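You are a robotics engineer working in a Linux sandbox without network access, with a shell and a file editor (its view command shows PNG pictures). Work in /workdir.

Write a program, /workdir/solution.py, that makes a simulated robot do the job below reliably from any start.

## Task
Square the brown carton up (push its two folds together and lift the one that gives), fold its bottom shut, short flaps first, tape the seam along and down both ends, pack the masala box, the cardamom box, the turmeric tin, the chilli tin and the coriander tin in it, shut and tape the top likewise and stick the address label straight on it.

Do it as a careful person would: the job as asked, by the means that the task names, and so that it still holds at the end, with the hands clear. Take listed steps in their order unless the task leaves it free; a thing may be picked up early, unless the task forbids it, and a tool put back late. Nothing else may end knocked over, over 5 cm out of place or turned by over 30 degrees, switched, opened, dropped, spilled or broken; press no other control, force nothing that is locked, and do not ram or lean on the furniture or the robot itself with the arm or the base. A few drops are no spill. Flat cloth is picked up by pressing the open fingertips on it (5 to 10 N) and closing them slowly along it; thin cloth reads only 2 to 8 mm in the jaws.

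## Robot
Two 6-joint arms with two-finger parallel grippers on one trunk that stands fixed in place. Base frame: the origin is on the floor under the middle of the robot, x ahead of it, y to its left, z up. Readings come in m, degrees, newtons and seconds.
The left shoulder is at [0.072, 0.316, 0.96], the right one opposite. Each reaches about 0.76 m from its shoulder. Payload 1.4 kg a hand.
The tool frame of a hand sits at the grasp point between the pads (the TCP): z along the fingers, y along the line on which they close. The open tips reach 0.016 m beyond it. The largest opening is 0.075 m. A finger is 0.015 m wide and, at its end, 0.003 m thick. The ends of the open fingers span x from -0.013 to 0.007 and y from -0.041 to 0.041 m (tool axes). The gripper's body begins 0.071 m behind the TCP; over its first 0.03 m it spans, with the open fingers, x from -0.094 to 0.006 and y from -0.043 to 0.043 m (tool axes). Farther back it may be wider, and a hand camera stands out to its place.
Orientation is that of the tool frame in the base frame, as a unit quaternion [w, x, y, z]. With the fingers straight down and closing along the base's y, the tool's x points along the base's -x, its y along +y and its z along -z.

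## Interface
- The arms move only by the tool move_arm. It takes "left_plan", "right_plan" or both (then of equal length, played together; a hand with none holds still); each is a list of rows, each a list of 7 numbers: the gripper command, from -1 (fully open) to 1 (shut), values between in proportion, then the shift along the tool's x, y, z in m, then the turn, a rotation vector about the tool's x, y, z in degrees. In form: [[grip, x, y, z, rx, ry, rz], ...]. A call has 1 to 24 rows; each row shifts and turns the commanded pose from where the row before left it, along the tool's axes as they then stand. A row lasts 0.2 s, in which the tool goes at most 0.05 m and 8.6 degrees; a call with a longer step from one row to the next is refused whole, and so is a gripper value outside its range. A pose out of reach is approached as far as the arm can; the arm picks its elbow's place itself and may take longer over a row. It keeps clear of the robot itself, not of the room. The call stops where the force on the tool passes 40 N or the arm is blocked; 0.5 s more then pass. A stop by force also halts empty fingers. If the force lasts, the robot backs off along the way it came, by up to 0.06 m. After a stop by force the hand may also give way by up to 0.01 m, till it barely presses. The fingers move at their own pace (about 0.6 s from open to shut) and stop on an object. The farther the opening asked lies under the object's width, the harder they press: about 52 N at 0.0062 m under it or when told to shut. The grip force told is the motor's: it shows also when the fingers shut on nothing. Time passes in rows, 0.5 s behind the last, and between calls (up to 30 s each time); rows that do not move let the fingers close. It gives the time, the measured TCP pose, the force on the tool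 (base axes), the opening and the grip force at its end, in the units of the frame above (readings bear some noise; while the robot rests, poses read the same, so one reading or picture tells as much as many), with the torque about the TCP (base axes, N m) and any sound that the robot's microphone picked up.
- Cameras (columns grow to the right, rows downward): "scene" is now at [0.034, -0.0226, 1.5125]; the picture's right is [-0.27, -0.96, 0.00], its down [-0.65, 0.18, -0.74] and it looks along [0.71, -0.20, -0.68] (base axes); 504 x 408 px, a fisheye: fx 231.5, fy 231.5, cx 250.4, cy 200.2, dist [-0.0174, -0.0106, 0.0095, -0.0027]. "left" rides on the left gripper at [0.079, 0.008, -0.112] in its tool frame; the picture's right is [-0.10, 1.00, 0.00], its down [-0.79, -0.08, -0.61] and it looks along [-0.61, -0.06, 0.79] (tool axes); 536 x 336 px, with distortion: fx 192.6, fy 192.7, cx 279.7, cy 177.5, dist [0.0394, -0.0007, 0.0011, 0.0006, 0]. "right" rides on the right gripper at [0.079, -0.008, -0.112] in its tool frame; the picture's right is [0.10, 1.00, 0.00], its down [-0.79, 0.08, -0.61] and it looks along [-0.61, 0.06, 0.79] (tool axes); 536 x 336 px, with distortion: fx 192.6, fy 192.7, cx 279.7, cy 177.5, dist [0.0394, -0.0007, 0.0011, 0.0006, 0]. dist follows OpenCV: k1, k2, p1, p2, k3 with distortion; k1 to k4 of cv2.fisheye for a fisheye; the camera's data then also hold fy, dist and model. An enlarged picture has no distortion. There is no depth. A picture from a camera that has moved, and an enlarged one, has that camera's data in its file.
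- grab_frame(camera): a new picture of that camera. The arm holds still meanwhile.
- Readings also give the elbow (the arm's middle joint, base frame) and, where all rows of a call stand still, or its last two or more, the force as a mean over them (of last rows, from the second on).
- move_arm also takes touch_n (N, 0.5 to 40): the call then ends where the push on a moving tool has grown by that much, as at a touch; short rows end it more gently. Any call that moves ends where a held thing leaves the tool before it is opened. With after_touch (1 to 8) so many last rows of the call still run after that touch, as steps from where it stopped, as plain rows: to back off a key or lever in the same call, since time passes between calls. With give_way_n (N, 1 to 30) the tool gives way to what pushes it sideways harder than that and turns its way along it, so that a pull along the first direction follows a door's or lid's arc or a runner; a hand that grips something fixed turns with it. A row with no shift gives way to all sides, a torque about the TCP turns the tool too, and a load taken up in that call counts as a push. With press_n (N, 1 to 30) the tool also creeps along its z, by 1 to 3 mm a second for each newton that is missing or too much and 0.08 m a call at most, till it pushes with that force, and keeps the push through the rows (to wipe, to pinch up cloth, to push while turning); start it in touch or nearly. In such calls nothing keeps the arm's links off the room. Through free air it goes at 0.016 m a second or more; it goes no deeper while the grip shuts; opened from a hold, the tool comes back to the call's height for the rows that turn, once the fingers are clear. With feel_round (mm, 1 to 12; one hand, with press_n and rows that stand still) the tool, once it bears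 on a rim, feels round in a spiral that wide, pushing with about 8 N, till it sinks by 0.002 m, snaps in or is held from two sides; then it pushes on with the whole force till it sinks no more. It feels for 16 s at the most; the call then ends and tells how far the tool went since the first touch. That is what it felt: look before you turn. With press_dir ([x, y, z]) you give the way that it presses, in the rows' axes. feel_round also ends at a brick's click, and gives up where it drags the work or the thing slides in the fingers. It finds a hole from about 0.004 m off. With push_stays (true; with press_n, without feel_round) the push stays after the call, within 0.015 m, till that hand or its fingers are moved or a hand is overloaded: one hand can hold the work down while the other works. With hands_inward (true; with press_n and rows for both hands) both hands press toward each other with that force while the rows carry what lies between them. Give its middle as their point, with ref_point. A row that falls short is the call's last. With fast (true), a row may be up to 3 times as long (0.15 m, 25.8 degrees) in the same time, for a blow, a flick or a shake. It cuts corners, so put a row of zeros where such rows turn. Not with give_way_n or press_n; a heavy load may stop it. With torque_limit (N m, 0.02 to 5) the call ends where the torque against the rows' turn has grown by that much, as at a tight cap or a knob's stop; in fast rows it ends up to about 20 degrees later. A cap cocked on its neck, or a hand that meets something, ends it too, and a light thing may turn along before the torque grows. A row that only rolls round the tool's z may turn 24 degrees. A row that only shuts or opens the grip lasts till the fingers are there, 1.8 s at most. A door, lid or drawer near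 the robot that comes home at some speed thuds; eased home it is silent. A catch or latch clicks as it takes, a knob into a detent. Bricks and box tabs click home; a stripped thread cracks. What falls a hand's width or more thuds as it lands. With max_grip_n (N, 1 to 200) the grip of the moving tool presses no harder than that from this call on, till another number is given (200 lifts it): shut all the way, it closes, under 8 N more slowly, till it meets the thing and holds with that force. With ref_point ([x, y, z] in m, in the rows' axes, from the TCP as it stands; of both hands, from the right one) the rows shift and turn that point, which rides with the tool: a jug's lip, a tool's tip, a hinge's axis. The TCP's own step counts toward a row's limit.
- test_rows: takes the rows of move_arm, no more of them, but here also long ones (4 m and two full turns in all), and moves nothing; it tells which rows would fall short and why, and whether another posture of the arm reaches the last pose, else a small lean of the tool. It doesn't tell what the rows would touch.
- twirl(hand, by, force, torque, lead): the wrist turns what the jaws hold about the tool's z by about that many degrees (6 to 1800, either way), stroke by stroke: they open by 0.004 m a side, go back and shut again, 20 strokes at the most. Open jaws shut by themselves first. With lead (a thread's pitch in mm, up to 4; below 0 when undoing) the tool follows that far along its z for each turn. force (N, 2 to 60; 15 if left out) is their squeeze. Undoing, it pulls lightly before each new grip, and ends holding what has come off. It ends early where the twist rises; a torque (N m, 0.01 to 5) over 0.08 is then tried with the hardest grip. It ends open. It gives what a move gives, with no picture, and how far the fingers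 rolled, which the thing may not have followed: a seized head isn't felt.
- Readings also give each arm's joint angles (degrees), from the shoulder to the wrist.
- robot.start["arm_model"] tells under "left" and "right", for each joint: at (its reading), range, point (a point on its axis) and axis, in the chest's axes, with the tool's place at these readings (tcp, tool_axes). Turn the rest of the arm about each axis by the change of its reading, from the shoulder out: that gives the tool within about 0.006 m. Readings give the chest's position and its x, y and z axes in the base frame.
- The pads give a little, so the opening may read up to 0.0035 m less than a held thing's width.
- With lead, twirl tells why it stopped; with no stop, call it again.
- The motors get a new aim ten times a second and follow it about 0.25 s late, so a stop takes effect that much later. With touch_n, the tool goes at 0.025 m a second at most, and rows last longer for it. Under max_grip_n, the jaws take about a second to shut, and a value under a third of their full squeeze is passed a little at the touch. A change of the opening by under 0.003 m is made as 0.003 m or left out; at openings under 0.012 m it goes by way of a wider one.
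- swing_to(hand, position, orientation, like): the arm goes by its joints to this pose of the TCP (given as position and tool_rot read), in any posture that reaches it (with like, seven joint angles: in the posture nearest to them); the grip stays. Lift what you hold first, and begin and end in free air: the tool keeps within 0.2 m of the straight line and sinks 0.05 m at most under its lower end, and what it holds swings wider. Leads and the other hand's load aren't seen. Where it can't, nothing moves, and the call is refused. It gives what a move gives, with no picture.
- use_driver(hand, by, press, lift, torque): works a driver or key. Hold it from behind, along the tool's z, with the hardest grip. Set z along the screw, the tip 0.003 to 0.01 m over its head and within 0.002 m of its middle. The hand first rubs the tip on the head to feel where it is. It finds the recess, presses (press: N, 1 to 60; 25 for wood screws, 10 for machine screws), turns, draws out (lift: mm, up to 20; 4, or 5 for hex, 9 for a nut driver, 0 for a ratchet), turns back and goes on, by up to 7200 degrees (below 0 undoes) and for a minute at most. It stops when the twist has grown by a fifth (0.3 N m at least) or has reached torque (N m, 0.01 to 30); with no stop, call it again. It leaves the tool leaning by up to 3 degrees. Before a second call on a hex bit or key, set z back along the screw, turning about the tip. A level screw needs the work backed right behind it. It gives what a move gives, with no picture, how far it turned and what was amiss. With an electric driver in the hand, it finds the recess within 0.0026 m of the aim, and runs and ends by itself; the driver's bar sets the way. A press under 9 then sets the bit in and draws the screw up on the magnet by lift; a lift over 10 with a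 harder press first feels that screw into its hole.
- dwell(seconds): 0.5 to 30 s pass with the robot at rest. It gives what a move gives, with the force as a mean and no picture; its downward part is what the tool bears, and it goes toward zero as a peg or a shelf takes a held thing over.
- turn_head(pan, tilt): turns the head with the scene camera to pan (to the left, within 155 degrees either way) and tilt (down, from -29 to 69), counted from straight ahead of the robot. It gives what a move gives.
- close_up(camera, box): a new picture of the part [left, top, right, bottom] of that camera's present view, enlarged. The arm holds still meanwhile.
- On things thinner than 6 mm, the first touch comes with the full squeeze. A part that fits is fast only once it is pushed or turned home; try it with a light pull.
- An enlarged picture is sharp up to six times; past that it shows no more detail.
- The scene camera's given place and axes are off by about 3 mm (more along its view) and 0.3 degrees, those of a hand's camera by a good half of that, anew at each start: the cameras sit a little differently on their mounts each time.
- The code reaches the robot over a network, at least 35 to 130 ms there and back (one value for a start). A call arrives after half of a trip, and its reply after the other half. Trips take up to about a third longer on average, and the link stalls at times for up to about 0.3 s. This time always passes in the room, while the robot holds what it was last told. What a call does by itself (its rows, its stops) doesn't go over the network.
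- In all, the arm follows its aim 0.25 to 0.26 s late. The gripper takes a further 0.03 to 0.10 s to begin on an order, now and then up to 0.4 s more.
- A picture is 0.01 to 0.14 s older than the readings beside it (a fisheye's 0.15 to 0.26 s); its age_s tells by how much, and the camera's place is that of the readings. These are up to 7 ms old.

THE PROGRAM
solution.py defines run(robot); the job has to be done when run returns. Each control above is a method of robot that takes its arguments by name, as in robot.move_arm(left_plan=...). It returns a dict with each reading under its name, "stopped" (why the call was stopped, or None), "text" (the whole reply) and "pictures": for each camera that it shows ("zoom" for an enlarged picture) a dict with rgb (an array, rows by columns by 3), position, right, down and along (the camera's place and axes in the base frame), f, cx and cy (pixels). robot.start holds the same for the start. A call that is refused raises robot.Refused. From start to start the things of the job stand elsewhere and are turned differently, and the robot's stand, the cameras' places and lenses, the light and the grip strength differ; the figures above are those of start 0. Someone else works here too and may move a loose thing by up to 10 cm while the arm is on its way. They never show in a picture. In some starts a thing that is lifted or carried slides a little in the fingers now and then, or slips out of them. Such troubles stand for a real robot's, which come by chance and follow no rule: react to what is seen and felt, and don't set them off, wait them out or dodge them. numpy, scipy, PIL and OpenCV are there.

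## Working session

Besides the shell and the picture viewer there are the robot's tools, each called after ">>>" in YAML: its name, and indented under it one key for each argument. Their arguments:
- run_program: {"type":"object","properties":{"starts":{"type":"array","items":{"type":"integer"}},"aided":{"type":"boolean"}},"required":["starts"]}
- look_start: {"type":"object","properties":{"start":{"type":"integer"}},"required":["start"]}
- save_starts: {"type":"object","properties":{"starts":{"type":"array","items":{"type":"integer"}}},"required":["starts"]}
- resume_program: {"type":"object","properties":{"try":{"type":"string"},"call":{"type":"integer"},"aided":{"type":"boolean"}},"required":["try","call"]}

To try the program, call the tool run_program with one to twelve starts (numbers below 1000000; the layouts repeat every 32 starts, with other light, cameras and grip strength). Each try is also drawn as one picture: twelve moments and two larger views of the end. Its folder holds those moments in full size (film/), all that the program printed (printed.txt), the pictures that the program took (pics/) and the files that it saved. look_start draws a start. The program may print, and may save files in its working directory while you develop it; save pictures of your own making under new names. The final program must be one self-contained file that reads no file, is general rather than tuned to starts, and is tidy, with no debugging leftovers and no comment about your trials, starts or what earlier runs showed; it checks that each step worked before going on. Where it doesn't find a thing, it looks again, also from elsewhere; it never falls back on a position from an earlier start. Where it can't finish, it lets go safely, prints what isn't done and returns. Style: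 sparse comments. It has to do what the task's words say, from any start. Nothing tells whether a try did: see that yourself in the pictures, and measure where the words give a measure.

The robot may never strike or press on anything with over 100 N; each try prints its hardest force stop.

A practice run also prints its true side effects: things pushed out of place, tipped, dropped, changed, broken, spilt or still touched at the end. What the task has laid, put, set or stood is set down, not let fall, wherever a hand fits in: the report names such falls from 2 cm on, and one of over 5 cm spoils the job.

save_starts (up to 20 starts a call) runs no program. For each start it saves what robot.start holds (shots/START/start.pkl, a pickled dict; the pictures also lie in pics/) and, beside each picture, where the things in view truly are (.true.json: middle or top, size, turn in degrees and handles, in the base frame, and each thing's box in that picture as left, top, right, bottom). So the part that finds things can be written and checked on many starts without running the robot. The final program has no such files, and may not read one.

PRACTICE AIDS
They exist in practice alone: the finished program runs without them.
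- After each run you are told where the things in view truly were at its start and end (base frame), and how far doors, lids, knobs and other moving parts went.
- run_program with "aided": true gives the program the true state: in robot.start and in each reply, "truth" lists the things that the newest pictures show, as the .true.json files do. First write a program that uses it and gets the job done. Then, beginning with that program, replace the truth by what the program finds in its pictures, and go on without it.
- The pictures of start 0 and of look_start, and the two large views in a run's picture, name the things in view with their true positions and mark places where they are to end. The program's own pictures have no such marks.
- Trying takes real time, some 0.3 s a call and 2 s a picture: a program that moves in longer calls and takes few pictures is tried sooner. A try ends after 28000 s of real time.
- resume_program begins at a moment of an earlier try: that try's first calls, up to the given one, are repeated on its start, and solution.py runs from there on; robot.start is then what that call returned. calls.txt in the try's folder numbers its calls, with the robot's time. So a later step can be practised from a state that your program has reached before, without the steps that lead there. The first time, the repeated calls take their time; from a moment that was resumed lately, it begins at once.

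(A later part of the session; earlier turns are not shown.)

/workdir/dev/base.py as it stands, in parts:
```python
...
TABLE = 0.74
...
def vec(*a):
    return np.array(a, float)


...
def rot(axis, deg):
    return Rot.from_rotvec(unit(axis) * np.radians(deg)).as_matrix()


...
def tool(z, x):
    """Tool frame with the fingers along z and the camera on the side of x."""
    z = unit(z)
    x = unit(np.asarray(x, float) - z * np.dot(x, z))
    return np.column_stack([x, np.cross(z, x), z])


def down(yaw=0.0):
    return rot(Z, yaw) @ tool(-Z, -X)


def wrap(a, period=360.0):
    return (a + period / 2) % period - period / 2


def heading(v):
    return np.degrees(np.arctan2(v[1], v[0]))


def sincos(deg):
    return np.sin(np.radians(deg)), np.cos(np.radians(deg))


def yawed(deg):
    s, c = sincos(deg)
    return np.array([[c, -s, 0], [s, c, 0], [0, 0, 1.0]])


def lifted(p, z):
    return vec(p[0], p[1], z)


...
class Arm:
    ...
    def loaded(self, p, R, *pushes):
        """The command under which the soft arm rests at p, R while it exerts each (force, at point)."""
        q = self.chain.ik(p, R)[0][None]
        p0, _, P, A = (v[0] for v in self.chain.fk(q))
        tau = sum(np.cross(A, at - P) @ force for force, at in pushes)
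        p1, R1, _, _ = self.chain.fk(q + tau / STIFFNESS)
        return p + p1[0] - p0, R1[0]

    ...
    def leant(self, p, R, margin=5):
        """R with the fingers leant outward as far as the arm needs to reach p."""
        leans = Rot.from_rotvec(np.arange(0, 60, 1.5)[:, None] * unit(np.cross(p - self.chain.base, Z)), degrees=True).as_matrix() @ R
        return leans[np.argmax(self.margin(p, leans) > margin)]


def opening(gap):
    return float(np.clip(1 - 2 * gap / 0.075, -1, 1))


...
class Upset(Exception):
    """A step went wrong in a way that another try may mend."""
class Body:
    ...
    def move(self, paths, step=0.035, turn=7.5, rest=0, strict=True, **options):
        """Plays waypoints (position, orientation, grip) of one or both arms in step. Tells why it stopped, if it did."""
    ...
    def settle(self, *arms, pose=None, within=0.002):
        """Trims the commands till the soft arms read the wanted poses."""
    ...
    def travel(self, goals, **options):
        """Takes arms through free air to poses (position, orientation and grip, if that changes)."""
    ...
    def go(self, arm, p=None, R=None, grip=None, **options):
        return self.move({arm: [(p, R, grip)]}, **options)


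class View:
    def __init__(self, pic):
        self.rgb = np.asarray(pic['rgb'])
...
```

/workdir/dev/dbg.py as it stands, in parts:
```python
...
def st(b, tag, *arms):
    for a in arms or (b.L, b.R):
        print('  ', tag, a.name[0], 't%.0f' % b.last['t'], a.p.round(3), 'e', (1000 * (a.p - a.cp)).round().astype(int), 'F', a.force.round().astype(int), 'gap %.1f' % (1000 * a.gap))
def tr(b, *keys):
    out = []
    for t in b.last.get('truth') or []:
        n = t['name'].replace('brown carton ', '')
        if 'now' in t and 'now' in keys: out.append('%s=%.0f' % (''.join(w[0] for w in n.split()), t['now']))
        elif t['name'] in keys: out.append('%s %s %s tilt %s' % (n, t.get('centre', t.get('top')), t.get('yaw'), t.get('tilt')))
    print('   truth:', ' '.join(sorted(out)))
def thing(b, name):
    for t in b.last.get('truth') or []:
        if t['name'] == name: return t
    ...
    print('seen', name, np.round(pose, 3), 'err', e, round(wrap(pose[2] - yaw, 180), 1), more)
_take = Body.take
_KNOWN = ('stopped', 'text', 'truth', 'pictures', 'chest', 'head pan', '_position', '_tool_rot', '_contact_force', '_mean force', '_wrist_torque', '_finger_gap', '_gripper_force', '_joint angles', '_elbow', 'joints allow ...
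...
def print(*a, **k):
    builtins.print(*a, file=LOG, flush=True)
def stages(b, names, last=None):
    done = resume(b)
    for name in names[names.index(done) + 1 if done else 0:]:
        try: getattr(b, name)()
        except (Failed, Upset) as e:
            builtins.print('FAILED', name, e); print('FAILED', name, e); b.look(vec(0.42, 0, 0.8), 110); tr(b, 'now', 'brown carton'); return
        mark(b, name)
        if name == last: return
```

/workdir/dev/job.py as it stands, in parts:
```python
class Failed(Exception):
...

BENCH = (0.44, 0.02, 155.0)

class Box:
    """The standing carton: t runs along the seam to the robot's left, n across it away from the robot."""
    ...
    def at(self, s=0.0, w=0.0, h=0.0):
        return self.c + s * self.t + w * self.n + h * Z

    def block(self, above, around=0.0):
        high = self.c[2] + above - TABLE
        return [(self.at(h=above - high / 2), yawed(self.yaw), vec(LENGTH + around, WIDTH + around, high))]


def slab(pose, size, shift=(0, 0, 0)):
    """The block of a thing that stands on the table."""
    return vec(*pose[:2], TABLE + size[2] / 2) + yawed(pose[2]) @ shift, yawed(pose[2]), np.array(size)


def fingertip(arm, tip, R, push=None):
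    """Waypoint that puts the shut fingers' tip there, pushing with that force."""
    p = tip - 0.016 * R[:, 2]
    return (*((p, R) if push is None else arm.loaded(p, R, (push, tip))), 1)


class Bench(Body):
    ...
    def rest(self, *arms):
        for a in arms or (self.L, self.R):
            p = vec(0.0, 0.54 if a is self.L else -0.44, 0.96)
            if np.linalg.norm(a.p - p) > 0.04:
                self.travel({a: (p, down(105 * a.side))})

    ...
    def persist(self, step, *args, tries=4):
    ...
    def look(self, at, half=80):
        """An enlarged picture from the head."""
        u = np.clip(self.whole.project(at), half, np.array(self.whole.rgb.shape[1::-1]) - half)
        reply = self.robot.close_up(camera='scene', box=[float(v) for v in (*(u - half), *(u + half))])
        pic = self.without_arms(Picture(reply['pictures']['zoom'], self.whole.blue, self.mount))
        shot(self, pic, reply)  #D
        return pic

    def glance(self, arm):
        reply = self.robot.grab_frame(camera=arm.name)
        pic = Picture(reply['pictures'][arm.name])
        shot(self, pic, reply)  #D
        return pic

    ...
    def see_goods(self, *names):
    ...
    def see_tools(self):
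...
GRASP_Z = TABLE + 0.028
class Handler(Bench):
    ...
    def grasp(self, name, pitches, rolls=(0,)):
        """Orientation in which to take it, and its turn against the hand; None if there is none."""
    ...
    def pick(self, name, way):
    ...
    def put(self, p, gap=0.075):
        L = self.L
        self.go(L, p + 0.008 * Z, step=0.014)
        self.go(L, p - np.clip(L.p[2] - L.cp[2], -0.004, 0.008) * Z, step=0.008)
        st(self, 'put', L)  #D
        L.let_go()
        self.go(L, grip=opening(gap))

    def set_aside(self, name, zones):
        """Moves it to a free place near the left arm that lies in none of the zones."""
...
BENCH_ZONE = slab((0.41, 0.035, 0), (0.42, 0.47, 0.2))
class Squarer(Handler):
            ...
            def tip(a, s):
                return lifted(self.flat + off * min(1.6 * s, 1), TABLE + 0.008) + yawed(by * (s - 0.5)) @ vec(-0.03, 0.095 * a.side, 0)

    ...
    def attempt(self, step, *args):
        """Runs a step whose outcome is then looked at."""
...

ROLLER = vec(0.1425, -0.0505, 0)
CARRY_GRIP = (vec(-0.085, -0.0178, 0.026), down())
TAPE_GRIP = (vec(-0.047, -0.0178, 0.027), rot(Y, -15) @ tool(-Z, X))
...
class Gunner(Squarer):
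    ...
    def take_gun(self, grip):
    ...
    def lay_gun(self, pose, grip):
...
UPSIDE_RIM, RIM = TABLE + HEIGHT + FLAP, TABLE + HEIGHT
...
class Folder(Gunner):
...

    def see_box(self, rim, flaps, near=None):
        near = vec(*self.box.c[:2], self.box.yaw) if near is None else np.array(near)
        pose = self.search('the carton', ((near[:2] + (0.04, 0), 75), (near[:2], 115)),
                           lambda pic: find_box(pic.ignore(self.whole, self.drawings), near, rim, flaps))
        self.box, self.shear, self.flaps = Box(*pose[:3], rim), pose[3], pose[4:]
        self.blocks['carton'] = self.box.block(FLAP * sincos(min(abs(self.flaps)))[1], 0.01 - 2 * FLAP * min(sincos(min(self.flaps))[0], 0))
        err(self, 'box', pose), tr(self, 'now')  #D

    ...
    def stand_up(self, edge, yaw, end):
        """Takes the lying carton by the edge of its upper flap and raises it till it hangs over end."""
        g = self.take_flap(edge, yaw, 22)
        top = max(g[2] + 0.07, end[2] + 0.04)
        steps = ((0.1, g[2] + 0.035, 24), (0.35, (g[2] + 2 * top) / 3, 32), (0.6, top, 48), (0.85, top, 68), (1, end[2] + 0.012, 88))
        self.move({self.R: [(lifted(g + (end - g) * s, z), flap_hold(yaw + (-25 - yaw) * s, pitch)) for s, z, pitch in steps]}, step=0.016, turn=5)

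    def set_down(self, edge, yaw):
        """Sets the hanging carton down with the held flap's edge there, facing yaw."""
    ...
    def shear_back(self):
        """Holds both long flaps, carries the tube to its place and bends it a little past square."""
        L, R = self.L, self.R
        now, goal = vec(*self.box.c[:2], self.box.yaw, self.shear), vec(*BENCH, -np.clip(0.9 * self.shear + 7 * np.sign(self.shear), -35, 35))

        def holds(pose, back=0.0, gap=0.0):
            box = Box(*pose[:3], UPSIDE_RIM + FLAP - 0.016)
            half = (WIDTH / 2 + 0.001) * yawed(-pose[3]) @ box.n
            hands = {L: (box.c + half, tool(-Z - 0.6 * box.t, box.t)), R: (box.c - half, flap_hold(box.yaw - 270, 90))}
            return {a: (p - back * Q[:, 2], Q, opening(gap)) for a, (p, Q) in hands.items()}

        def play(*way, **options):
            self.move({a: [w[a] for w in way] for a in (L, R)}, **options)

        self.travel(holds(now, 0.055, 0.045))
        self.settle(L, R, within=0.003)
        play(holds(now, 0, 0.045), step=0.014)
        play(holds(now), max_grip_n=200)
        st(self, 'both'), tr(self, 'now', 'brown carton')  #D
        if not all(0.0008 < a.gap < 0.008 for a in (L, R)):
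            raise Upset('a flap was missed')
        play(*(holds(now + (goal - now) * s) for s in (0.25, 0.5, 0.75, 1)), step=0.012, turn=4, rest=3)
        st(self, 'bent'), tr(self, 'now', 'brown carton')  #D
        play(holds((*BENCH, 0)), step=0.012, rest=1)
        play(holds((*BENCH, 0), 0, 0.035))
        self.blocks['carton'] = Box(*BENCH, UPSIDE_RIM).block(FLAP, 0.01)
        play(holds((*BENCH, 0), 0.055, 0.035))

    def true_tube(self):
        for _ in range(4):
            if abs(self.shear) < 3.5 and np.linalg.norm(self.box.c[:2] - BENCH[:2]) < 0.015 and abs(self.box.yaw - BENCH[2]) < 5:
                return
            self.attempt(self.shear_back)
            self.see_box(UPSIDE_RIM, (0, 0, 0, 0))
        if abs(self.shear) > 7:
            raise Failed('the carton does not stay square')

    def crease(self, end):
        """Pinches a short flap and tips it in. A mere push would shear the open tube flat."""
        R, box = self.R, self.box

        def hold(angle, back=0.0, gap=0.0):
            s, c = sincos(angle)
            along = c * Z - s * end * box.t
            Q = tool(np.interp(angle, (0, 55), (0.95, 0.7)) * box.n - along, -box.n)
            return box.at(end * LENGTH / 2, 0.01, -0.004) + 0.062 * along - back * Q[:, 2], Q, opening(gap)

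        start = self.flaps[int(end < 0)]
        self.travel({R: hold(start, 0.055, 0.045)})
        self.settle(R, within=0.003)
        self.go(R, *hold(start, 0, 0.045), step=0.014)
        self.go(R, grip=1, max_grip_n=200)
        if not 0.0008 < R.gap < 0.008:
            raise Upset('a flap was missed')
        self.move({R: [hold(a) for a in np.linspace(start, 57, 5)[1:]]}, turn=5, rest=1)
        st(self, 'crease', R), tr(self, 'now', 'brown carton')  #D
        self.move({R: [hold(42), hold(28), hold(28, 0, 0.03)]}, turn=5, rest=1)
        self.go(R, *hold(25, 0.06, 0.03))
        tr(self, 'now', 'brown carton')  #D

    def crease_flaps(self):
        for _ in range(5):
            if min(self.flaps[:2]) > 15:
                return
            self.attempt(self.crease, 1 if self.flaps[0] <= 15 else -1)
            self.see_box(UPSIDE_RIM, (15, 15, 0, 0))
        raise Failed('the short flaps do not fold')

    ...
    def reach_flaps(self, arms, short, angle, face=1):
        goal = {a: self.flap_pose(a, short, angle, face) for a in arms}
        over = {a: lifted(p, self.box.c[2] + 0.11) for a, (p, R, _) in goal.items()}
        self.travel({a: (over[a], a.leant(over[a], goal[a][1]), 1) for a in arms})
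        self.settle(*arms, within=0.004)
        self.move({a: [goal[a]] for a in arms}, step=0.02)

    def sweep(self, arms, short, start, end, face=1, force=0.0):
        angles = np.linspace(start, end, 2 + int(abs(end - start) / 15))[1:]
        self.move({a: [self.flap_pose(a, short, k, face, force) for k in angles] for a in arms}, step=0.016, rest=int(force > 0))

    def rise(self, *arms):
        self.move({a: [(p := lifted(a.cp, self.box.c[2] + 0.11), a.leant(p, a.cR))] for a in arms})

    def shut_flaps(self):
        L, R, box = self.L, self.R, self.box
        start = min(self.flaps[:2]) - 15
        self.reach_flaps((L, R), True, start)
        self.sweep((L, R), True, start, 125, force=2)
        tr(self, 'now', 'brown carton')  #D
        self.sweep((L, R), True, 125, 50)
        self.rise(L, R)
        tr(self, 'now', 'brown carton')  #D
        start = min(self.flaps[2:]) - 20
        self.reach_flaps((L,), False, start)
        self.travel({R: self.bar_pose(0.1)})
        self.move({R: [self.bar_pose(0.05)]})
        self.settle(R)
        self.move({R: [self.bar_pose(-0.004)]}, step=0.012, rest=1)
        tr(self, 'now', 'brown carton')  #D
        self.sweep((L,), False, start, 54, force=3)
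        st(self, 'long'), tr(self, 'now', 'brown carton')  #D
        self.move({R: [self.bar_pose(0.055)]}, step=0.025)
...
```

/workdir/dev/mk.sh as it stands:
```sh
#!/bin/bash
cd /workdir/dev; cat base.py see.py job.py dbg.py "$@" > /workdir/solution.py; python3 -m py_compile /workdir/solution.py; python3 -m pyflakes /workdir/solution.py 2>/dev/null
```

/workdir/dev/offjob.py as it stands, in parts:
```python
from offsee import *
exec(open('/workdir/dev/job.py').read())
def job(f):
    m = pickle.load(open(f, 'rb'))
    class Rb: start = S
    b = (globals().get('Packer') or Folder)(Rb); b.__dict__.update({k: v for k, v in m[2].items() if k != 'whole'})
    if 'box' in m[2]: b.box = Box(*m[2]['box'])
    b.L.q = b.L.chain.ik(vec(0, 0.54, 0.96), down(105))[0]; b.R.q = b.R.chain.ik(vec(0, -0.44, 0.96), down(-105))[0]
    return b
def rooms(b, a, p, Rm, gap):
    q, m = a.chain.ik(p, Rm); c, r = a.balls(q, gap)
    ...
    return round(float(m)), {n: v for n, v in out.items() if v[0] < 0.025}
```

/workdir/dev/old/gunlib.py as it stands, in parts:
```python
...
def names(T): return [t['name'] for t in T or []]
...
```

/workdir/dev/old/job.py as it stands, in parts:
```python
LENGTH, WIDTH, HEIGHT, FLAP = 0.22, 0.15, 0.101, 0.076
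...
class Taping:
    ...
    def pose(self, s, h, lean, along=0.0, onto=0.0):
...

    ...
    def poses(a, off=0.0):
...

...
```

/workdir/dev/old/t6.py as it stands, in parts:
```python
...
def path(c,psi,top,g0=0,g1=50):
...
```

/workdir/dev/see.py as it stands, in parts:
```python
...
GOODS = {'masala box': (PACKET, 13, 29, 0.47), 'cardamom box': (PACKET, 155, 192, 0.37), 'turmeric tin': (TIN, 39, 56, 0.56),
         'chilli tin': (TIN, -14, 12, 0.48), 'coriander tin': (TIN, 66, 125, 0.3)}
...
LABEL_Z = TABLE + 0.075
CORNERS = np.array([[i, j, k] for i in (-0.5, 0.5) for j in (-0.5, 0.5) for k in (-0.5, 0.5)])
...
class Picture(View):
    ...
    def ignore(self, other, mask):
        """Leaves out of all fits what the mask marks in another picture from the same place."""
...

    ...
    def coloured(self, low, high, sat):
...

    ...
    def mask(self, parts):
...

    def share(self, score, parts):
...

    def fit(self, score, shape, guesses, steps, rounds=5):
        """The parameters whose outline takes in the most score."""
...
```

View /tmp/a.png

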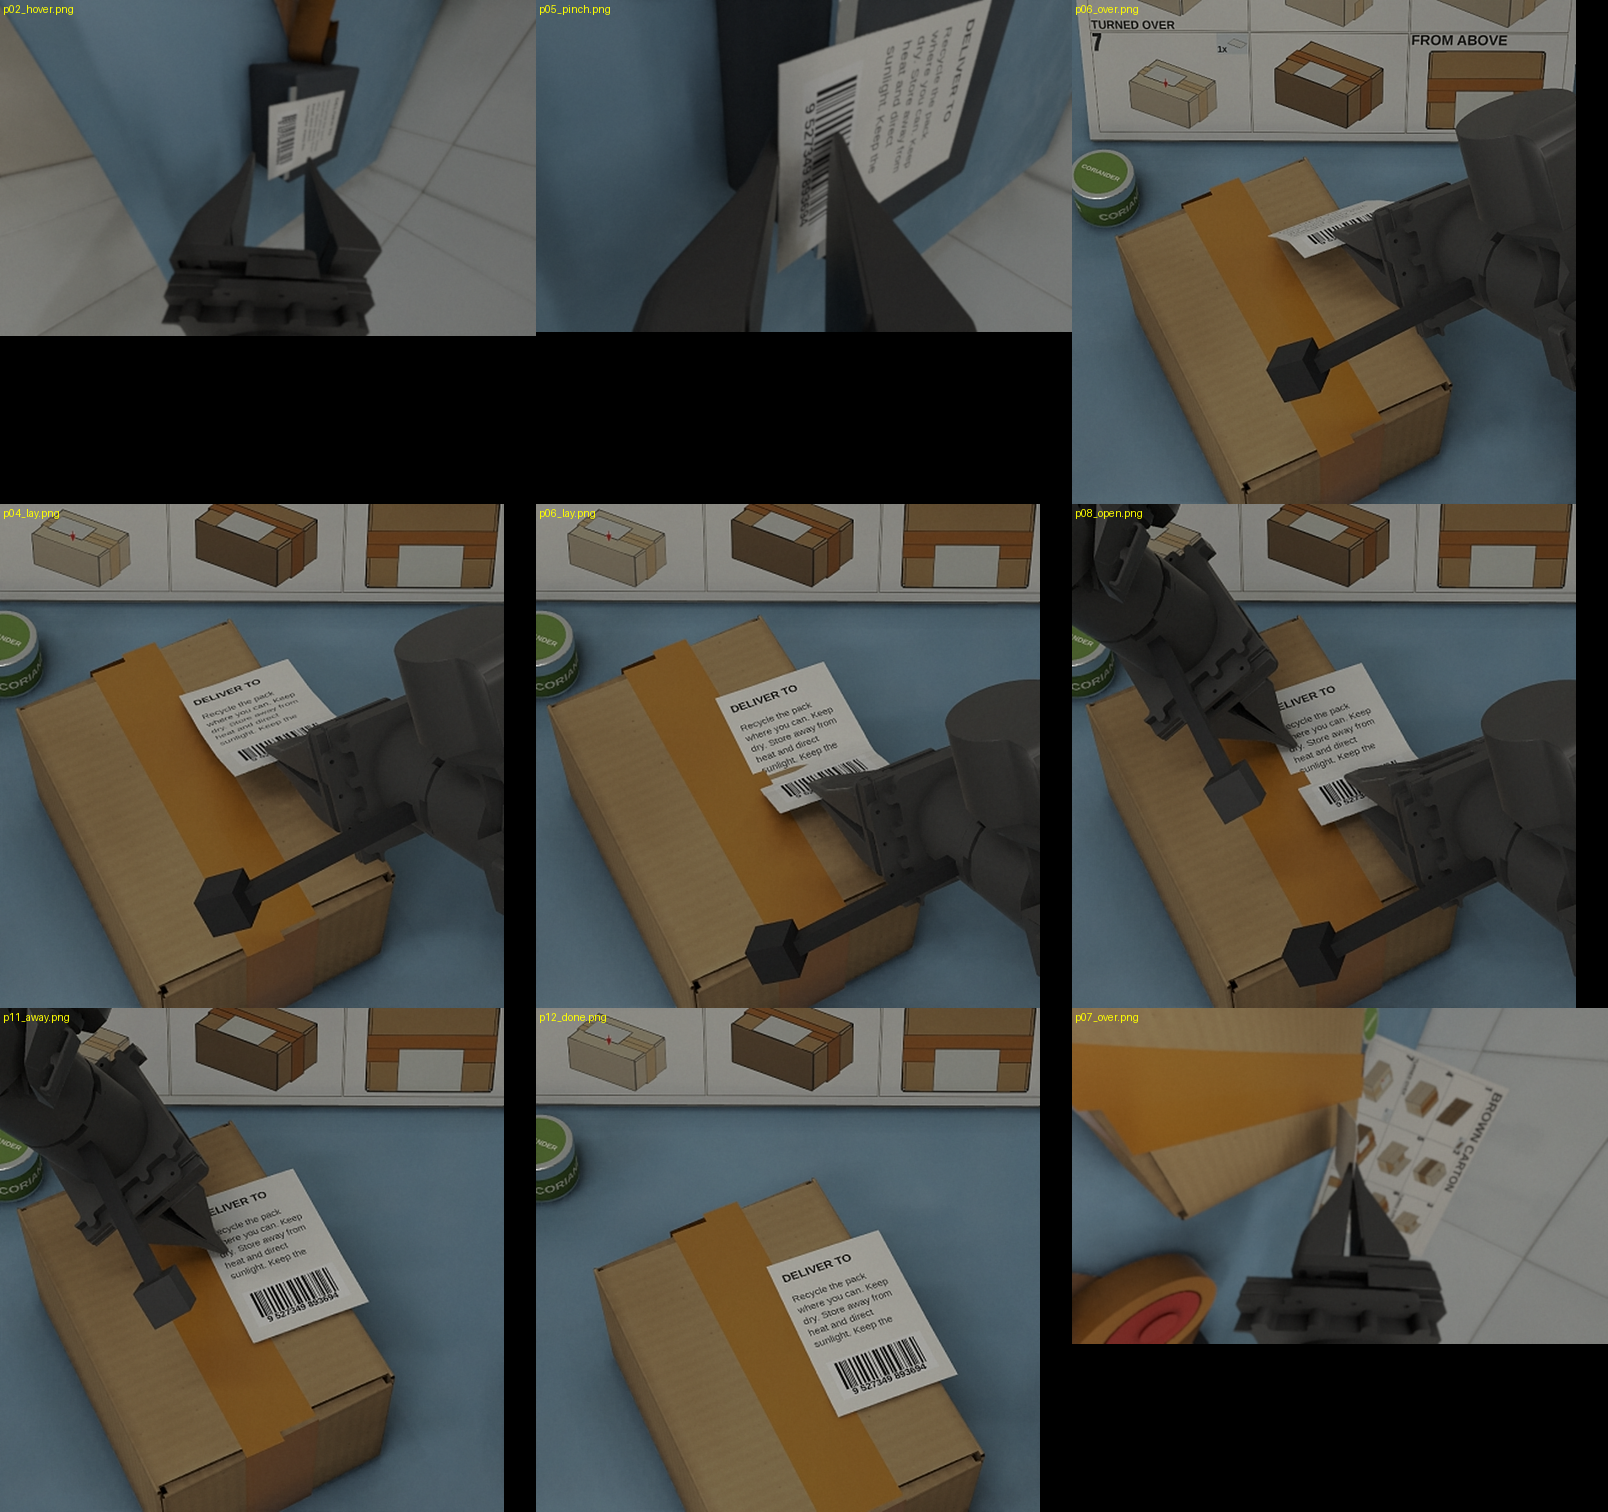

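```bash
cd /workdir/dev; python3 - <<'EOF'
s = open('job.py').read()
s = s.replace("BENCH = (0.44, 0.02, 155.0)", "BENCH = (0.435, 0.02, 149.0)")
s = s.replace("""        return self.c + s * self.t + w * self.n + h * Z
""", """        return self.c + s * self.t + w * self.n + h * Z

    def local(self, p):
        return (p - self.c) @ np.column_stack([self.t, self.n, Z])
""")
s = s.replace("ROLLER = vec(0.1425, -0.0505, 0)\n", "")
# the crease follows the shear
s = s.replace("""        R, box = self.R, self.box

        def hold(angle, back=0.0, gap=0.0):
            s, c = sincos(angle)
            along = c * Z - s * end * box.t
            Q = tool(np.interp(angle, (0, 55), (0.95, 0.7)) * box.n - along, -box.n)
            return box.at(end * LENGTH / 2, 0.01, -0.004) + 0.062 * along - back * Q[:, 2], Q, opening(gap)
""", """        R, wall = self.R, Box(*self.box.at(end * LENGTH / 2)[:2], self.box.yaw - self.shear, UPSIDE_RIM)

        def hold(angle, back=0.0, gap=0.0):
            s, c = sincos(angle)
            along = c * Z - s * end * wall.t
            Q = tool(np.interp(angle, (0, 55), (0.95, 0.7)) * wall.n - along, -wall.n)
            return wall.at(0, 0.005, -0.004) + 0.062 * along - back * Q[:, 2], Q, opening(gap)
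""")
s = s.replace("""        now, goal = vec(*self.box.c[:2], self.box.yaw, self.shear), vec(*BENCH, -np.clip(0.9 * self.shear + 7 * np.sign(self.shear), -35, 35))
""", """        rim, past = self.box.c[2], np.clip(0.9 * self.shear + 7 * np.sign(self.shear), -35, 35) * (abs(self.shear) > 2.5)
        now, goal = vec(*self.box.c[:2], self.box.yaw, self.shear), vec(*BENCH, -past)
""")
s = s.replace("box = Box(*pose[:3], UPSIDE_RIM + FLAP - 0.016)", "box = Box(*pose[:3], rim + FLAP - 0.016)")
s = s.replace("""        self.blocks['carton'] = Box(*BENCH, UPSIDE_RIM).block(FLAP, 0.01)
        play(holds((*BENCH, 0), 0.055""", """        self.blocks['carton'] = Box(*BENCH, rim).block(FLAP, 0.01)
        play(holds((*BENCH, 0), 0.055""")
s = s.replace("""            self.attempt(self.shear_back)
            self.see_box(UPSIDE_RIM, (0, 0, 0, 0))""", """            self.attempt(self.shear_back)
            self.see_box(self.box.c[2], self.flaps)""")
s = s.replace("self.see_box(UPSIDE_RIM, (15, 15, 0, 0))", "self.see_box(UPSIDE_RIM, (*np.maximum(self.flaps[:2], 15), 0, 0))")
s = s.replace("""        start = min(self.flaps[:2]) - 15
        self.reach_flaps((L, R), True, start)""", """        start = max(min(self.flaps[:2]) - 15, -65)
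        self.reach_flaps((L, R), True, start)""")
s = s.replace("start = min(self.flaps[2:]) - 20\n", "start = max(min(self.flaps[2:]) - 20, -65)\n")
s += '''
    def clamp(self, centre, yaw, roll, force=0.0, off=0.0):
        """The open left fingertips and the shut right ones on the long walls, rolled with the carton."""
        n = yawed(yaw - 90) @ X
        left, right = (centre + s * (WIDTH / 2 + 0.0015 + off) * n for s in (1, -1))
        Rl, Rr = tool(rot(n, roll - 82) @ -Z - n, -n), tool(rot(n, roll - 58) @ -Z + n, n) @ rot(Z, -90)
        return {self.L: (*self.L.loaded(left - Rl @ (0.005, 0, 0.016), Rl, (-force * n, left)), opening(0.055)),
                self.R: (*self.R.loaded(right - Rr @ (0, 0, 0.017), Rr, (force * n, right)), 1)}

    def roll_over(self):
        """Takes the carton between the hands and lays it on its far end, the open side toward the robot."""
        box, yaw = self.box, 168
        ahead, n = -yawed(yaw) @ X, yawed(yaw - 90) @ X
        middle, foot = box.at(h=0.001 - HEIGHT / 2), vec(max(0.325, self.edge + 0.025), 0.035, TABLE)

        def rolled(angle):
            return foot + rot(n, angle) @ ((FLAP + HEIGHT / 2) * Z - (LENGTH / 2 + 0.002) * ahead)

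        self.travel(self.clamp(middle, box.yaw, 0, 0, 0.04))
        self.play(self.clamp(middle, box.yaw, 0, 0, 0.02), step=0.02)
        self.settle(self.L, self.R)
        self.play(self.clamp(middle, box.yaw, 0, 11), step=0.006, turn=2, rest=1)
        st(self, 'clamp'), tr(self, 'brown carton'), print('slack', (self.L.tip - self.R.tip) @ box.n - WIDTH)  #D
        way = [(lifted(middle + (rolled(55) - middle) * s, middle[2] + h), box.yaw + (yaw - box.yaw) * s, 60 * s)
               for s, h in ((0, 0.042), (0.25, 0.057), (0.5, 0.067), (0.75, 0.067), (1, 0.057))]
        for part in (way[:1], way[1:], [(rolled(a), yaw, a) for a in (60, 70, 80, 90)]):  #D
            self.play(*(self.clamp(*w, 12) for w in part), step=0.012, turn=4), tr(self, 'brown carton')  #D
        self.play(*(self.clamp(rolled(90), yaw, 85, 0, off) for off in (0.025, 0.045)), step=0.012)
        self.lying = vec(*(foot + (FLAP + HEIGHT) / 2 * ahead)[:2], yaw - 180)
        self.blocks['carton'] = [slab(self.lying, (FLAP + HEIGHT, WIDTH + 0.005, LENGTH + 0.005))]
        st(self, 'rolled'), tr(self, 'now', 'brown carton')  #D

    def stand_upright(self):
        goal = Box(*BENCH, RIM)
        edge = lifted(self.lying, TABLE + LENGTH + 0.002) - yawed(self.lying[2]) @ X * (FLAP + HEIGHT) / 2
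        self.stand_up(edge, self.lying[2], goal.at(-LENGTH / 2, 0, FLAP + 0.02))
        self.set_down(goal.at(-LENGTH / 2, 0, FLAP), heading(-goal.t))
        self.see_box(RIM, (0, 0, 0, 0), BENCH)

    def turn_over(self):
        self.see_box(UPSIDE_RIM, (90, 90, 90, 90))
        self.roll_over()
        self.rest(self.L)
        self.stand_upright()

    def spread_flaps(self):
        arms = (self.L, self.R)
        for short in (False, True):
            self.reach_flaps(arms, short, 22, -1)
            self.sweep(arms, short, 22, -88, -1, 1)
            st(self, 'spread'), tr(self, 'now', 'brown carton')  #D
            self.sweep(arms, short, -88, -20, -1)
            self.rise(*arms)
            self.blocks['carton'] = self.box.block(0.065, 0.11)
        self.rest()
        self.see_box(RIM, (-45, -45, -45, -45))


ROLLER = vec(0.1425, -0.0505, 0.029)
STRIP = np.array([(x, y, z) for x, y in ((0.079, 0.0439), (0.1517, -0.0428), (0.1545, -0.0505), (0.151, -0.059)) for z in (0.005, 0.053)])
WALL, OVER, TAIL = LENGTH / 2 + 0.014, 0.012, -0.05


class Taper(Folder):
    """Steers the gun's roller in the seam's plane: s along the seam, h over the top, with the handle leant ahead."""

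    def gun_pose(self, s, h, lean, along=0.0, onto=0.0):
        box, (sin, cos) = self.box, sincos(lean)
        G = np.column_stack([-Z * cos - box.t * sin, Z * sin - box.t * cos, -box.n])
        r = box.at(*(self.shift + (s, 0, h)))
        return self.R.loaded(r + G @ (TAPE_GRIP[0] - ROLLER), G @ TAPE_GRIP[1], (along * box.t - onto * Z, r), (5 * Z, r - G @ (0.12, -0.05, 0)))

    def on_gun(self, points):
        return self.R.p + (points - TAPE_GRIP[0]) @ TAPE_GRIP[1] @ self.R.R.T

    def roll(self, *way, step=0.01):
        self.move({self.R: [self.gun_pose(*w) for w in way]}, step=step, turn=4, rest=1)
        at = self.box.local(self.on_gun(ROLLER)) - self.shift
        print('roll', np.round(way[-1], 3).tolist(), (1000 * at).round(), 'F', self.box.local(self.box.c + self.R.force).round(), gunerr(self))  #D
        self.R.trim = self.R.trim - 0.5 * at[1] * self.box.n
        return at

    def hover(self, s, h, lean):
        at = self.roll((s, h, lean), step=0.015)
        self.R.trim = self.R.trim - (at[0] - s) * self.box.t - (at[2] - h) * Z

    def sight_roller(self):
        """The arm bends, so the roller is not quite where its readings put it."""
        read = self.on_gun(ROLLER)
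        pic = self.look(read + 0.04 * Z, 60).ignore(self.whole, self.drawings)
        tape = (pic.coloured(18, 45, 0.58) * 2.0 - 1) * pic.mask([read + CORNERS * 0.085])
        across = tool(read - pic.o, Z)[:, :2]
        strip = self.on_gun(STRIP)
        off = across @ pic.fit(tape, lambda x: [strip + across @ x], [(a, b) for a in (-0.012, 0, 0.012) for b in (-0.012, 0, 0.012)], (0.004, 0.004), 3)
        print('sight', (1000 * self.box.local(self.box.c + off)).round(), round(pic.share(tape, [strip + off]), 2), gunerr(self))  #D
        if pic.share(tape, [strip + off]) < 0.2:
            raise Upset('the roller is not to be seen')
        self.shift = -self.box.local(self.box.c + off)

    def pin(self, at, R, gap, force, above):
        L, p = self.L, at - 0.014 * R[:, 2]
        self.travel({L: (p + above * Z, R, opening(gap))})
        self.settle(L)
        self.move({L: [L.loaded(p, R, (-force * Z, p))]}, step=0.01, rest=2)
        st(self, 'pin', L), tr(self, 'now', 'brown carton')  #D

    def unpin(self, aside):
        self.go(self.L, self.L.p + 0.055 * Z + aside, self.L.R, step=0.015)

    def tape_seam(self):
        box = self.box
        self.take_gun(TAPE_GRIP)
        self.pin(box.at(0.06, 0, 0.004), tool(-Z - 0.6 * box.t, box.t), 0.06, 14, 0.08)
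        self.see_box(box.c[2], (90, 90, 90, 90), lean=False)
        box, self.shift = self.box, np.zeros(3)
        self.travel({self.R: self.gun_pose(-0.155, 0.02, 0)})
        self.hover(-0.155, 0.01, 0)
        self.sight_roller()
        self.hover(-0.15, TAIL, 0)
        self.shift[0] += self.roll((-WALL, TAIL, 0, 7))[0] + WALL
        self.R.trim = self.R.trim - (self.roll((-WALL, -0.03, 0, 7, -1))[2] + 0.03) * Z
        self.roll((-WALL, -0.016, 0, 7, -1), (-WALL, -0.01, 0, 0, -1))
        self.roll((-WALL, 0.02, 5, 0, -1), (-0.103, 0.02, 10))
        self.shift[2] += self.roll((-0.103, OVER, 12, 0.3, 7))[2] - OVER
        self.roll((-0.05, OVER, 15, 1, 7))
        self.unpin(0.02 * box.t)
        self.pin(box.at(0, 0.06, 0.004), tool(-Z - 1.4 * box.n - 0.55 * box.t, -Z), 0.04, 18, 0.03)
        self.roll((0.02, OVER, 30, 1, 7))
        at = self.roll((0.08, OVER, 50, 1, 7))
        self.shift[2] += at[2] - OVER
        self.roll((0.18 - at[0], OVER, 54, 1, 7))
        self.roll((0.1, 0.02, 54), (0.13, 0.02, 54), (0.13, -0.006, 54))
        self.roll((WALL, -0.006, 54, -7))
        self.roll((WALL, TAIL, 54, -7, 1))
        self.heard = []
        for lean in range(54, 13, -5):
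            self.roll((WALL, TAIL, lean, -1.5))
            if 'snap' in self.heard:
                break
        self.roll((0.145, TAIL, lean), (0.145, 0.05, 10), step=0.015)
        tr(self, 'now', 'brown carton')  #D
        self.unpin(0.03 * box.n)
        self.rest(self.L)
        self.lay_gun(self.park, TAPE_GRIP)
        self.rest()
        self.see_box(box.c[2], (90, 90, 90, 90))


SLOTS = ((-0.057, -0.033, 22), (-0.057, 0.033, 22), (0.074, -0.033, 3), (0.074, 0.033, 3), (0.019, 0, 15))


class Packer(Taper):
    def pack_one(self, name, s, w, pitch):
        L = self.L
        self.rest()
        self.see_goods(name)
        self.see_box(RIM, self.flaps)
        box, pitches = self.box, sorted(range(0, pitch + 11, 4), key=lambda a: abs(a - pitch))
        if (way := self.grasp(name, pitches)) is None:
            self.set_aside(name, [BENCH_ZONE])
            if (way := self.grasp(name, pitches)) is None:
                raise Failed(f'the {name} cannot be taken upright')
        self.pick(name, way)
        R = rot(box.t, -6 * np.sign(w)) @ yawed(box.yaw + 180) @ rot(Y, -pitch) @ down()
        spot = lifted(box.at(s, w), GRASP_Z + 0.009)
        inward = lifted(box.c - spot, 0) * 0.25
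        over = spot + inward + 0.165 * Z
        self.travel({L: (over, L.leant(over, R, 8))})
        self.go(L, spot + inward + 0.11 * Z, R, step=0.02)
        self.settle(L)
        self.look(box.c, 60), tr(self, name)  #D
        self.move({L: [(spot + inward + 0.055 * Z,), (spot + 0.045 * Z,)]}, step=0.015)
        self.put(spot, L.gap + 0.012)
        tr(self, name, 'brown carton'), intrue(self, name, s, w)  #D
        self.move({L: [(spot + 0.045 * Z,), (spot + inward + 0.11 * Z,), (over, L.leant(over, R, 8))]}, step=0.025)
        del self.goods[name]

    def pack(self):
        for name, slot in zip(GOODS, SLOTS):
            self.persist(self.pack_one, name, *slot)
        self.rest()
        self.see_box(RIM, self.flaps)


def pinch_pose(tip, yaw, pitch):
    """Jaws that close on a level sheet, with their ends at tip."""
    R = yawed(yaw) @ rot(Y, 90 - pitch) @ tool(X, Y)
    return tip - 0.016 * R[:, 2], R


class Job(Packer):
    def return_gun(self):
        self.persist(self.move_gun, self.gun_home)
        self.rest()

    def turn_box(self, yaw=210):
        """Turns the carton to the left on the spot, a fingertip on each long wall."""
        box = self.box

        def tips(turned, off=0.0):
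            now = Box(*box.c[:2], turned, RIM)
            hands = {self.L: tool(-Z - 0.6 * now.n, now.t), self.R: tool(-Z + 0.9 * box.n, -box.n)}
            return {a: fingertip(a, now.at(0.075 * a.side, (WIDTH / 2 + 0.004 + off) * a.side, -0.04), R) for a, R in hands.items()}

        self.travel(tips(box.yaw, 0.035))
        self.settle(self.L, self.R, within=0.004)
        self.play(*(tips(a) for a in np.linspace(box.yaw, yaw, 7)), tips(yaw, 0.035), step=0.018)
        self.blocks['carton'] = Box(*box.c[:2], yaw, RIM).block(0.01, 0.02)
        self.rest()
        self.see_box(RIM, (90, 90, 90, 90), (*box.c[:2], yaw))

    def peel_label(self):
        R = self.R
        self.see_tools()
        ahead = yawed(self.label[2]) @ X
        p, Q = pinch_pose(lifted(self.label, LABEL_Z + 0.002) - 0.046 * ahead, self.label[2], 45)
        self.travel({R: (p - 0.05 * Q[:, 2], Q, opening(0.04))})
        self.settle(R)
        self.glance(R)  #D
        self.go(R, p, step=0.01)
        self.settle(R)
        self.go(R, grip=1, max_grip_n=7)
        self.go(R, grip=1, max_grip_n=200)
        st(self, 'label', R)  #D
        self.go(R, p + 0.1 * Z - 0.05 * ahead, step=0.012)
        R.load = np.array([[x, 0, z, 0.015] for x in (-0.025, 0.025) for z in (0.03, 0.06, 0.1)])
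        self.glance(R), tr(self, 'address label')  #D
        mid = self.box.at(0, 0.028, 0.005)
        self.travel({R: pinch_pose(mid - 0.02 * -self.box.t + 0.09 * Z, self.box.yaw - 180, 58)})
        self.settle(R)
        self.look(mid, 45), tr(self, 'address label')  #D
'''
s = s.replace("""        def play(*way, **options):
            self.move({a: [w[a] for w in way] for a in (L, R)}, **options)

""", "")
import re
s = re.sub(r"(?m)^        play\(", "        self.play(", s)
s = s.replace("""    def see_box(self, rim, flaps, near=None):""", """    def see_box(self, rim, flaps, near=None, lean=True):""")
open('job.py','w').write(s)
s = open('base.py').read()
s = s.replace("""        return self.move({arm: [(p, R, grip)]}, **options)
""", """        return self.move({arm: [(p, R, grip)]}, **options)

    def play(self, *way, **options):
        return self.move({a: [poses[a] for poses in way] for a in way[0]}, **options)
""")
open('base.py','w').write(s)
s = open('dbg.py').read()
s = s.replace("_take = Body.take", '''def truebox(b):
    t = thing(b, 'brown carton')
    if not t: return b.box
    c = np.array(t['centre']); k = min((t['yaw'], t['yaw'] + 180), key=lambda a: abs(wrap(a - b.box.yaw)))
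    n = yawed(k - 90) @ X
    c = min((c + s * 0.0765 * n for s in (1, -1)), key=lambda p: np.linalg.norm((p - b.box.c)[:2]))
    return Box(*c[:2], k, b.box.c[2])
def gunerr(b):
    g = thing(b, 'red tape gun')
    if not g: return ''
    c, h = np.array(g['centre']), np.array(g['handles'][0])
    ec, eh = c - b.on_gun(vec(0, 0, 0.029)), h - b.on_gun(vec(-0.0927, -0.0178, 0.029))
    e = ec + 1.5 * (ec - eh)
    return 'err', (1000 * b.box.local(b.box.c + e)).round(), 'true', (1000 * truebox(b).local(b.on_gun(ROLLER) + e)).round()
def intrue(b, name, s, w):
    t = thing(b, name)
    if t: print('   inside', name, (1000 * (truebox(b).local(np.array(t['centre'])) - (s, w, -0.077))).round(), round(wrap(t['yaw'] - b.box.yaw, 180)), t.get('tilt'))
_take = Body.take''')
s = s.replace("""    for name in names[names.index(done) + 1 if done else 0:]:
        try: getattr(b, name)()""", """    for name in names[names.index(done) + 1 if done else 0:]:
        try: getattr(b, name.rstrip('0123456789'))()""")
open('dbg.py','w').write(s)
s = open('offjob.py').read().replace("globals().get('Packer')", "globals().get('Job')")
open('offjob.py','w').write(s)
EOF
cat > e1.py <<'EOF'
def run(robot):
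    stages(Job(robot), ['survey', 'square', 'park_gun', 'stand_tube', 'crease_flaps', 'true_tube', 'shut_flaps', 'tape_seam', 'turn_over', 'true_tube2', 'spread_flaps', 'pack', 'shut_flaps2', 'tape_seam2', 'return_gun', 'turn_box', 'peel_label'])
EOF
./mk.sh e1.py; grep -n "==" /workdir/runs/070_start56/log.txt; python3 - <<'EOF'
import sys; sys.path.insert(0, '/workdir/dev')
from base import *
R1 = yawed(20) @ rot(Y, 90 - 58) @ tool(X, Y); s, c = sincos(58); a = yawed(20) @ X
print(np.abs(R1 - tool(s * a - c * Z, np.cross(Z, a))).max())
EOF
```

```text
4:== survey @9 t=15 cpu=1
32:== square @85 t=182 cpu=6
37:== park_gun @102 t=208 cpu=7
46:== stand_tube @119 t=250 cpu=9
55:== true_tube @136 t=294 cpu=12
1.1102230246251565e-16
```

```bash
cd /workdir/dev; sed -i 's/, near=None, lean=True):/, near=None):/; s/, lean=False)/)/' job.py; ./mk.sh e1.py
```

```text
(no output)
```

>>> resume_program:
  try: "070_start56"
  call: 119
  aided: true

```text
start 56: the program ran to its end; ended at 395 s after 61 calls; force stops 1, the hardest at 45 N; side effects: none; picture: runs/072_start56/film.png
truly, at the start (base frame, m): masala box middle [0.337, 0.451, 0.758], turned 41.0 degrees; brown carton inside top [0.366, 0.141, 0.818], turned -104.0 degrees; cardamom box middle [0.614, 0.327, 0.758], turned -95.0 degrees; turmeric tin middle [0.431, 0.306, 0.76], turned -154.0 degrees; chilli tin middle [0.251, 0.238, 0.76], turned -153.0 degrees; coriander tin middle [0.609, 0.196, 0.76], turned 167.0 degrees; address label middle [0.268, -0.523, 0.815], turned -61.0 degrees; brown carton back bottom flap middle [0.287, 0.006, 0.751], turned to 0.0 degrees (shut 90.0, open 0.0); brown carton back wall middle [0.373, -0.016, 0.751], turned to 178.0 degrees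 (shut 90.0, open 0.0); brown carton left bottom flap middle [0.336, 0.184, 0.748], turned to 0.0 degrees (shut 90.0, open 0.0); brown carton front bottom flap middle [0.323, 0.151, 0.742], turned to 0.0 degrees (shut 90.0, open 0.0); brown carton back top flap middle [0.459, -0.037, 0.751], turned to 0.0 degrees (shut 90.0, open 0.0); brown carton left wall middle [0.418, 0.164, 0.748], turned to 2.0 degrees (shut 90.0, open 0.0); brown carton front top flap middle [0.496, 0.108, 0.742], turned to 0.0 degrees (shut 90.0, open 0.0); brown carton left top flap middle [0.5, 0.143, 0.748], turned to 0.0 degrees (shut 90.0, open 0.0); red tape gun middle [0.388, -0.331, 0.769], turned 2.0 degrees
truly, at the end (base frame, m): brown carton middle [0.476, 0.071, 0.866], turned 150.0 degrees; masala box middle [0.337, 0.451, 0.758], turned 41.0 degrees; brown carton inside top [0.438, 0.005, 0.911], turned 150.0 degrees; cardamom box middle [0.614, 0.327, 0.758], turned -95.0 degrees; turmeric tin middle [0.431, 0.374, 0.76], turned -144.0 degrees; chilli tin middle [0.261, 0.505, 0.76], turned -57.0 degrees; coriander tin middle [0.458, 0.474, 0.76], turned -170.0 degrees; address label middle [0.268, -0.523, 0.815], turned -61.0 degrees; brown carton left bottom flap middle [0.504, -0.032, 0.933], turned to 59.0 degrees (shut 90.0, open 0.0); brown carton front bottom flap middle [0.475, 0.071, 0.955], turned to 1.0 degrees (shut 90.0, open 0.0); brown carton back bottom flap middle [0.389, -0.068, 0.954], turned to -16.0 degrees (shut 90.0, open 0.0); brown carton left wall middle [0.532, -0.049, 0.866], turned to 87.6 degrees (shut 90.0, open 0.0); brown carton back wall middle [0.394, -0.059, 0.866], turned to 92.4 degrees (shut 90.0, open 0.0); brown carton right bottom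 flap middle [0.366, 0.044, 0.931], turned to 62.2 degrees (shut 90.0, open 0.0); brown carton right wall middle [0.338, 0.061, 0.866], turned to 87.6 degrees (shut 90.0, open 0.0); brown carton left top flap middle [0.531, -0.049, 0.781], turned to 1.3 degrees (shut 90.0, open 0.0)
truly, parts that move: brown carton back bottom flap turns from 90 (shut) to 0 (open) degrees: 0 at the start, -16 to 2.6 on the way, -16 at the end; brown carton back wall turns from 90 (shut) to 0 (open) degrees: 178 at the start, 45 to 178 on the way, 92.4 at the end; brown carton left bottom flap turns from 90 (shut) to 0 (open) degrees: 0 at the start, 0 to 115.6 on the way, 59 at the end; brown carton front bottom flap turns from 90 (shut) to 0 (open) degrees: 0 at the start, -7.1 to 1 on the way, 1 at the end; brown carton back top flap turns from 90 (shut) to 0 (open) degrees: 0 at the start, 0 to 1.3 on the way, 1.3 at the end; brown carton left wall turns from 90 (shut) to 0 (open) degrees: 2 at the start, 2 to 135 on the way, 87.6 at the end; brown carton front top flap turns from 90 (shut) to 0 (open) degrees: 0 at the start, -0.3 to 4.1 on the way, 2 at the end; brown carton left top flap turns from 90 (shut) to 0 (open) degrees: 0 at the start, 0 to 1.3 on the way, 1.3 at the end
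FAILED shut_flaps stopped in row 3 (right hand): the force on the tool passed its limit at 45 N (the readings are from after the stop); the commanded pose is now the measured one
```

```bash
cd /workdir; ./lg 072
```

```text
#### /workdir/runs/072_start56
resumed after stand_tube 0.0006
 crease r t267 [0.403 0.03 0.952] e [8 5 6] F [-4 -1 2] gap 2.6
 truth: bbf=-2 btf=0 bw=95 fbf=0 ftf=0 lbf=0 ltf=0 lw=85
 truth: bbf=-1 btf=0 bw=97 fbf=0 ftf=0 lbf=0 ltf=0 lw=83
seen box [ 0.444 0.002 151.375 7.525 20. 2.5 0. -1.25 ] err [ 1. -1.] 0.4 90
 truth: 
 crease r t295 [ 0.505 -0.005 0.948] e [ 4 11 1] F [-2 -1 5] gap 2.6
 truth: bbf=-1 bc [0.496, 0.08, 0.867] 144.0 tilt 89 bw=98 fbf=-7 ftf=4 lbf=54 ltf=0 lw=82 rbf=24
 truth: bbf=-1 bc [0.506, 0.071, 0.866] 145.0 tilt 90 bw=95 fbf=-1 lbf=26 ltf=0 lw=85 rbf=24 rw=85
seen box [ 0.456 0.012 145.15 5.3 21.25 26.25 -2.5 0. ] err [-0. -1.] 0.2 90
 truth: 
== crease_flaps @143 t=308 cpu=4
 both l t329 [0.504 0.07 0.979] e [-1 0 2] F [-1 0 2] gap 2.6
 both r t329 [ 0.407 -0.047 0.974] e [-1 -1 -3] F [2 2 1] gap 2.6
 truth: bbf=0 bc [0.507, 0.072, 0.866] 145.0 tilt 90 btf=0 bw=95 fbf=-2 lbf=26 lw=85 rbf=24 rw=85
 bent l t332 [0.47 0.089 0.981] e [10 -3 4] F [ 7 -2 4] gap 2.6
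 bent r t332 [ 0.412 -0.052 0.975] e [ 2 -1 -2] F [2 5 2] gap 2.6
 truth: bbf=-1 bc [0.476, 0.091, 0.868] 149.0 tilt 90 btf=1 bw=82 fbf=-1 lbf=26 lw=98 rbf=24 rw=98
seen box [ 0.44 0.019 149.625 2.45 21.25 27.5 -2.5 0. ] err [ 1. -3.] 0.6 90
 truth: 
== true_tube @160 t=353 cpu=8
 truth: bbf=-1 bc [0.482, 0.086, 0.866] 148.0 tilt 90 bw=92 fbf=-1 lbf=116 lw=88 rbf=121 rtf=0 rw=88
 truth: bbf=-1 bc [0.482, 0.086, 0.866] 148.0 tilt 90 bw=92 fbf=-1 lbf=59 lw=88 rbf=62 rtf=0 rw=88
 [t=394.9] STOP stopped in row 3 (right hand): the force on the tool passed its limit at 45 N 
FAILED shut_flaps stopped in row 3 (right hand): the force on the tool passed its limit at 45 N (the readings are from after the stop); the commanded pose is now the measured one
 truth: bbf=-16 bc [0.476, 0.071, 0.866] 150.0 tilt 90 bw=92 fbf=1 lbf=59 ltf=1 lw=88 rbf=62 rw=88
```

```bash
cd /workdir/dev; python3 - <<'EOF'
s = open('job.py').read()
old = s[s.index("    def spread_flaps(self):"):s.index("ROLLER = vec(0.1425")]
new = '''    def spread(self, short, angle):
        """Bends a pair of flaps outward."""
        arms = (self.L, self.R)
        self.reach_flaps(arms, short, 22, -1)
        self.sweep(arms, short, 22, angle, -1, 1)
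        st(self, 'spread'), tr(self, 'now', 'brown carton')  #D
        self.sweep(arms, short, angle, -10, -1)
        self.rise(*arms)
        self.blocks['carton'] = self.box.block(0.07, 0.11)

    def spread_long(self):
        self.spread(False, -70)
        self.rest()
        self.see_box(UPSIDE_RIM, (*self.flaps[:2], -35, -35))

    def spread_flaps(self):
        self.spread(False, -88)
        self.spread(True, -88)
        self.rest()
        self.see_box(RIM, (-45, -45, -45, -45))


'''
s = s.replace(old, new)
open('job.py','w').write(s)
EOF
sed -i "s/'true_tube', 'shut_flaps'/'true_tube', 'spread_long', 'shut_flaps'/" e1.py; ./mk.sh e1.py
```

```text
(no output)
```

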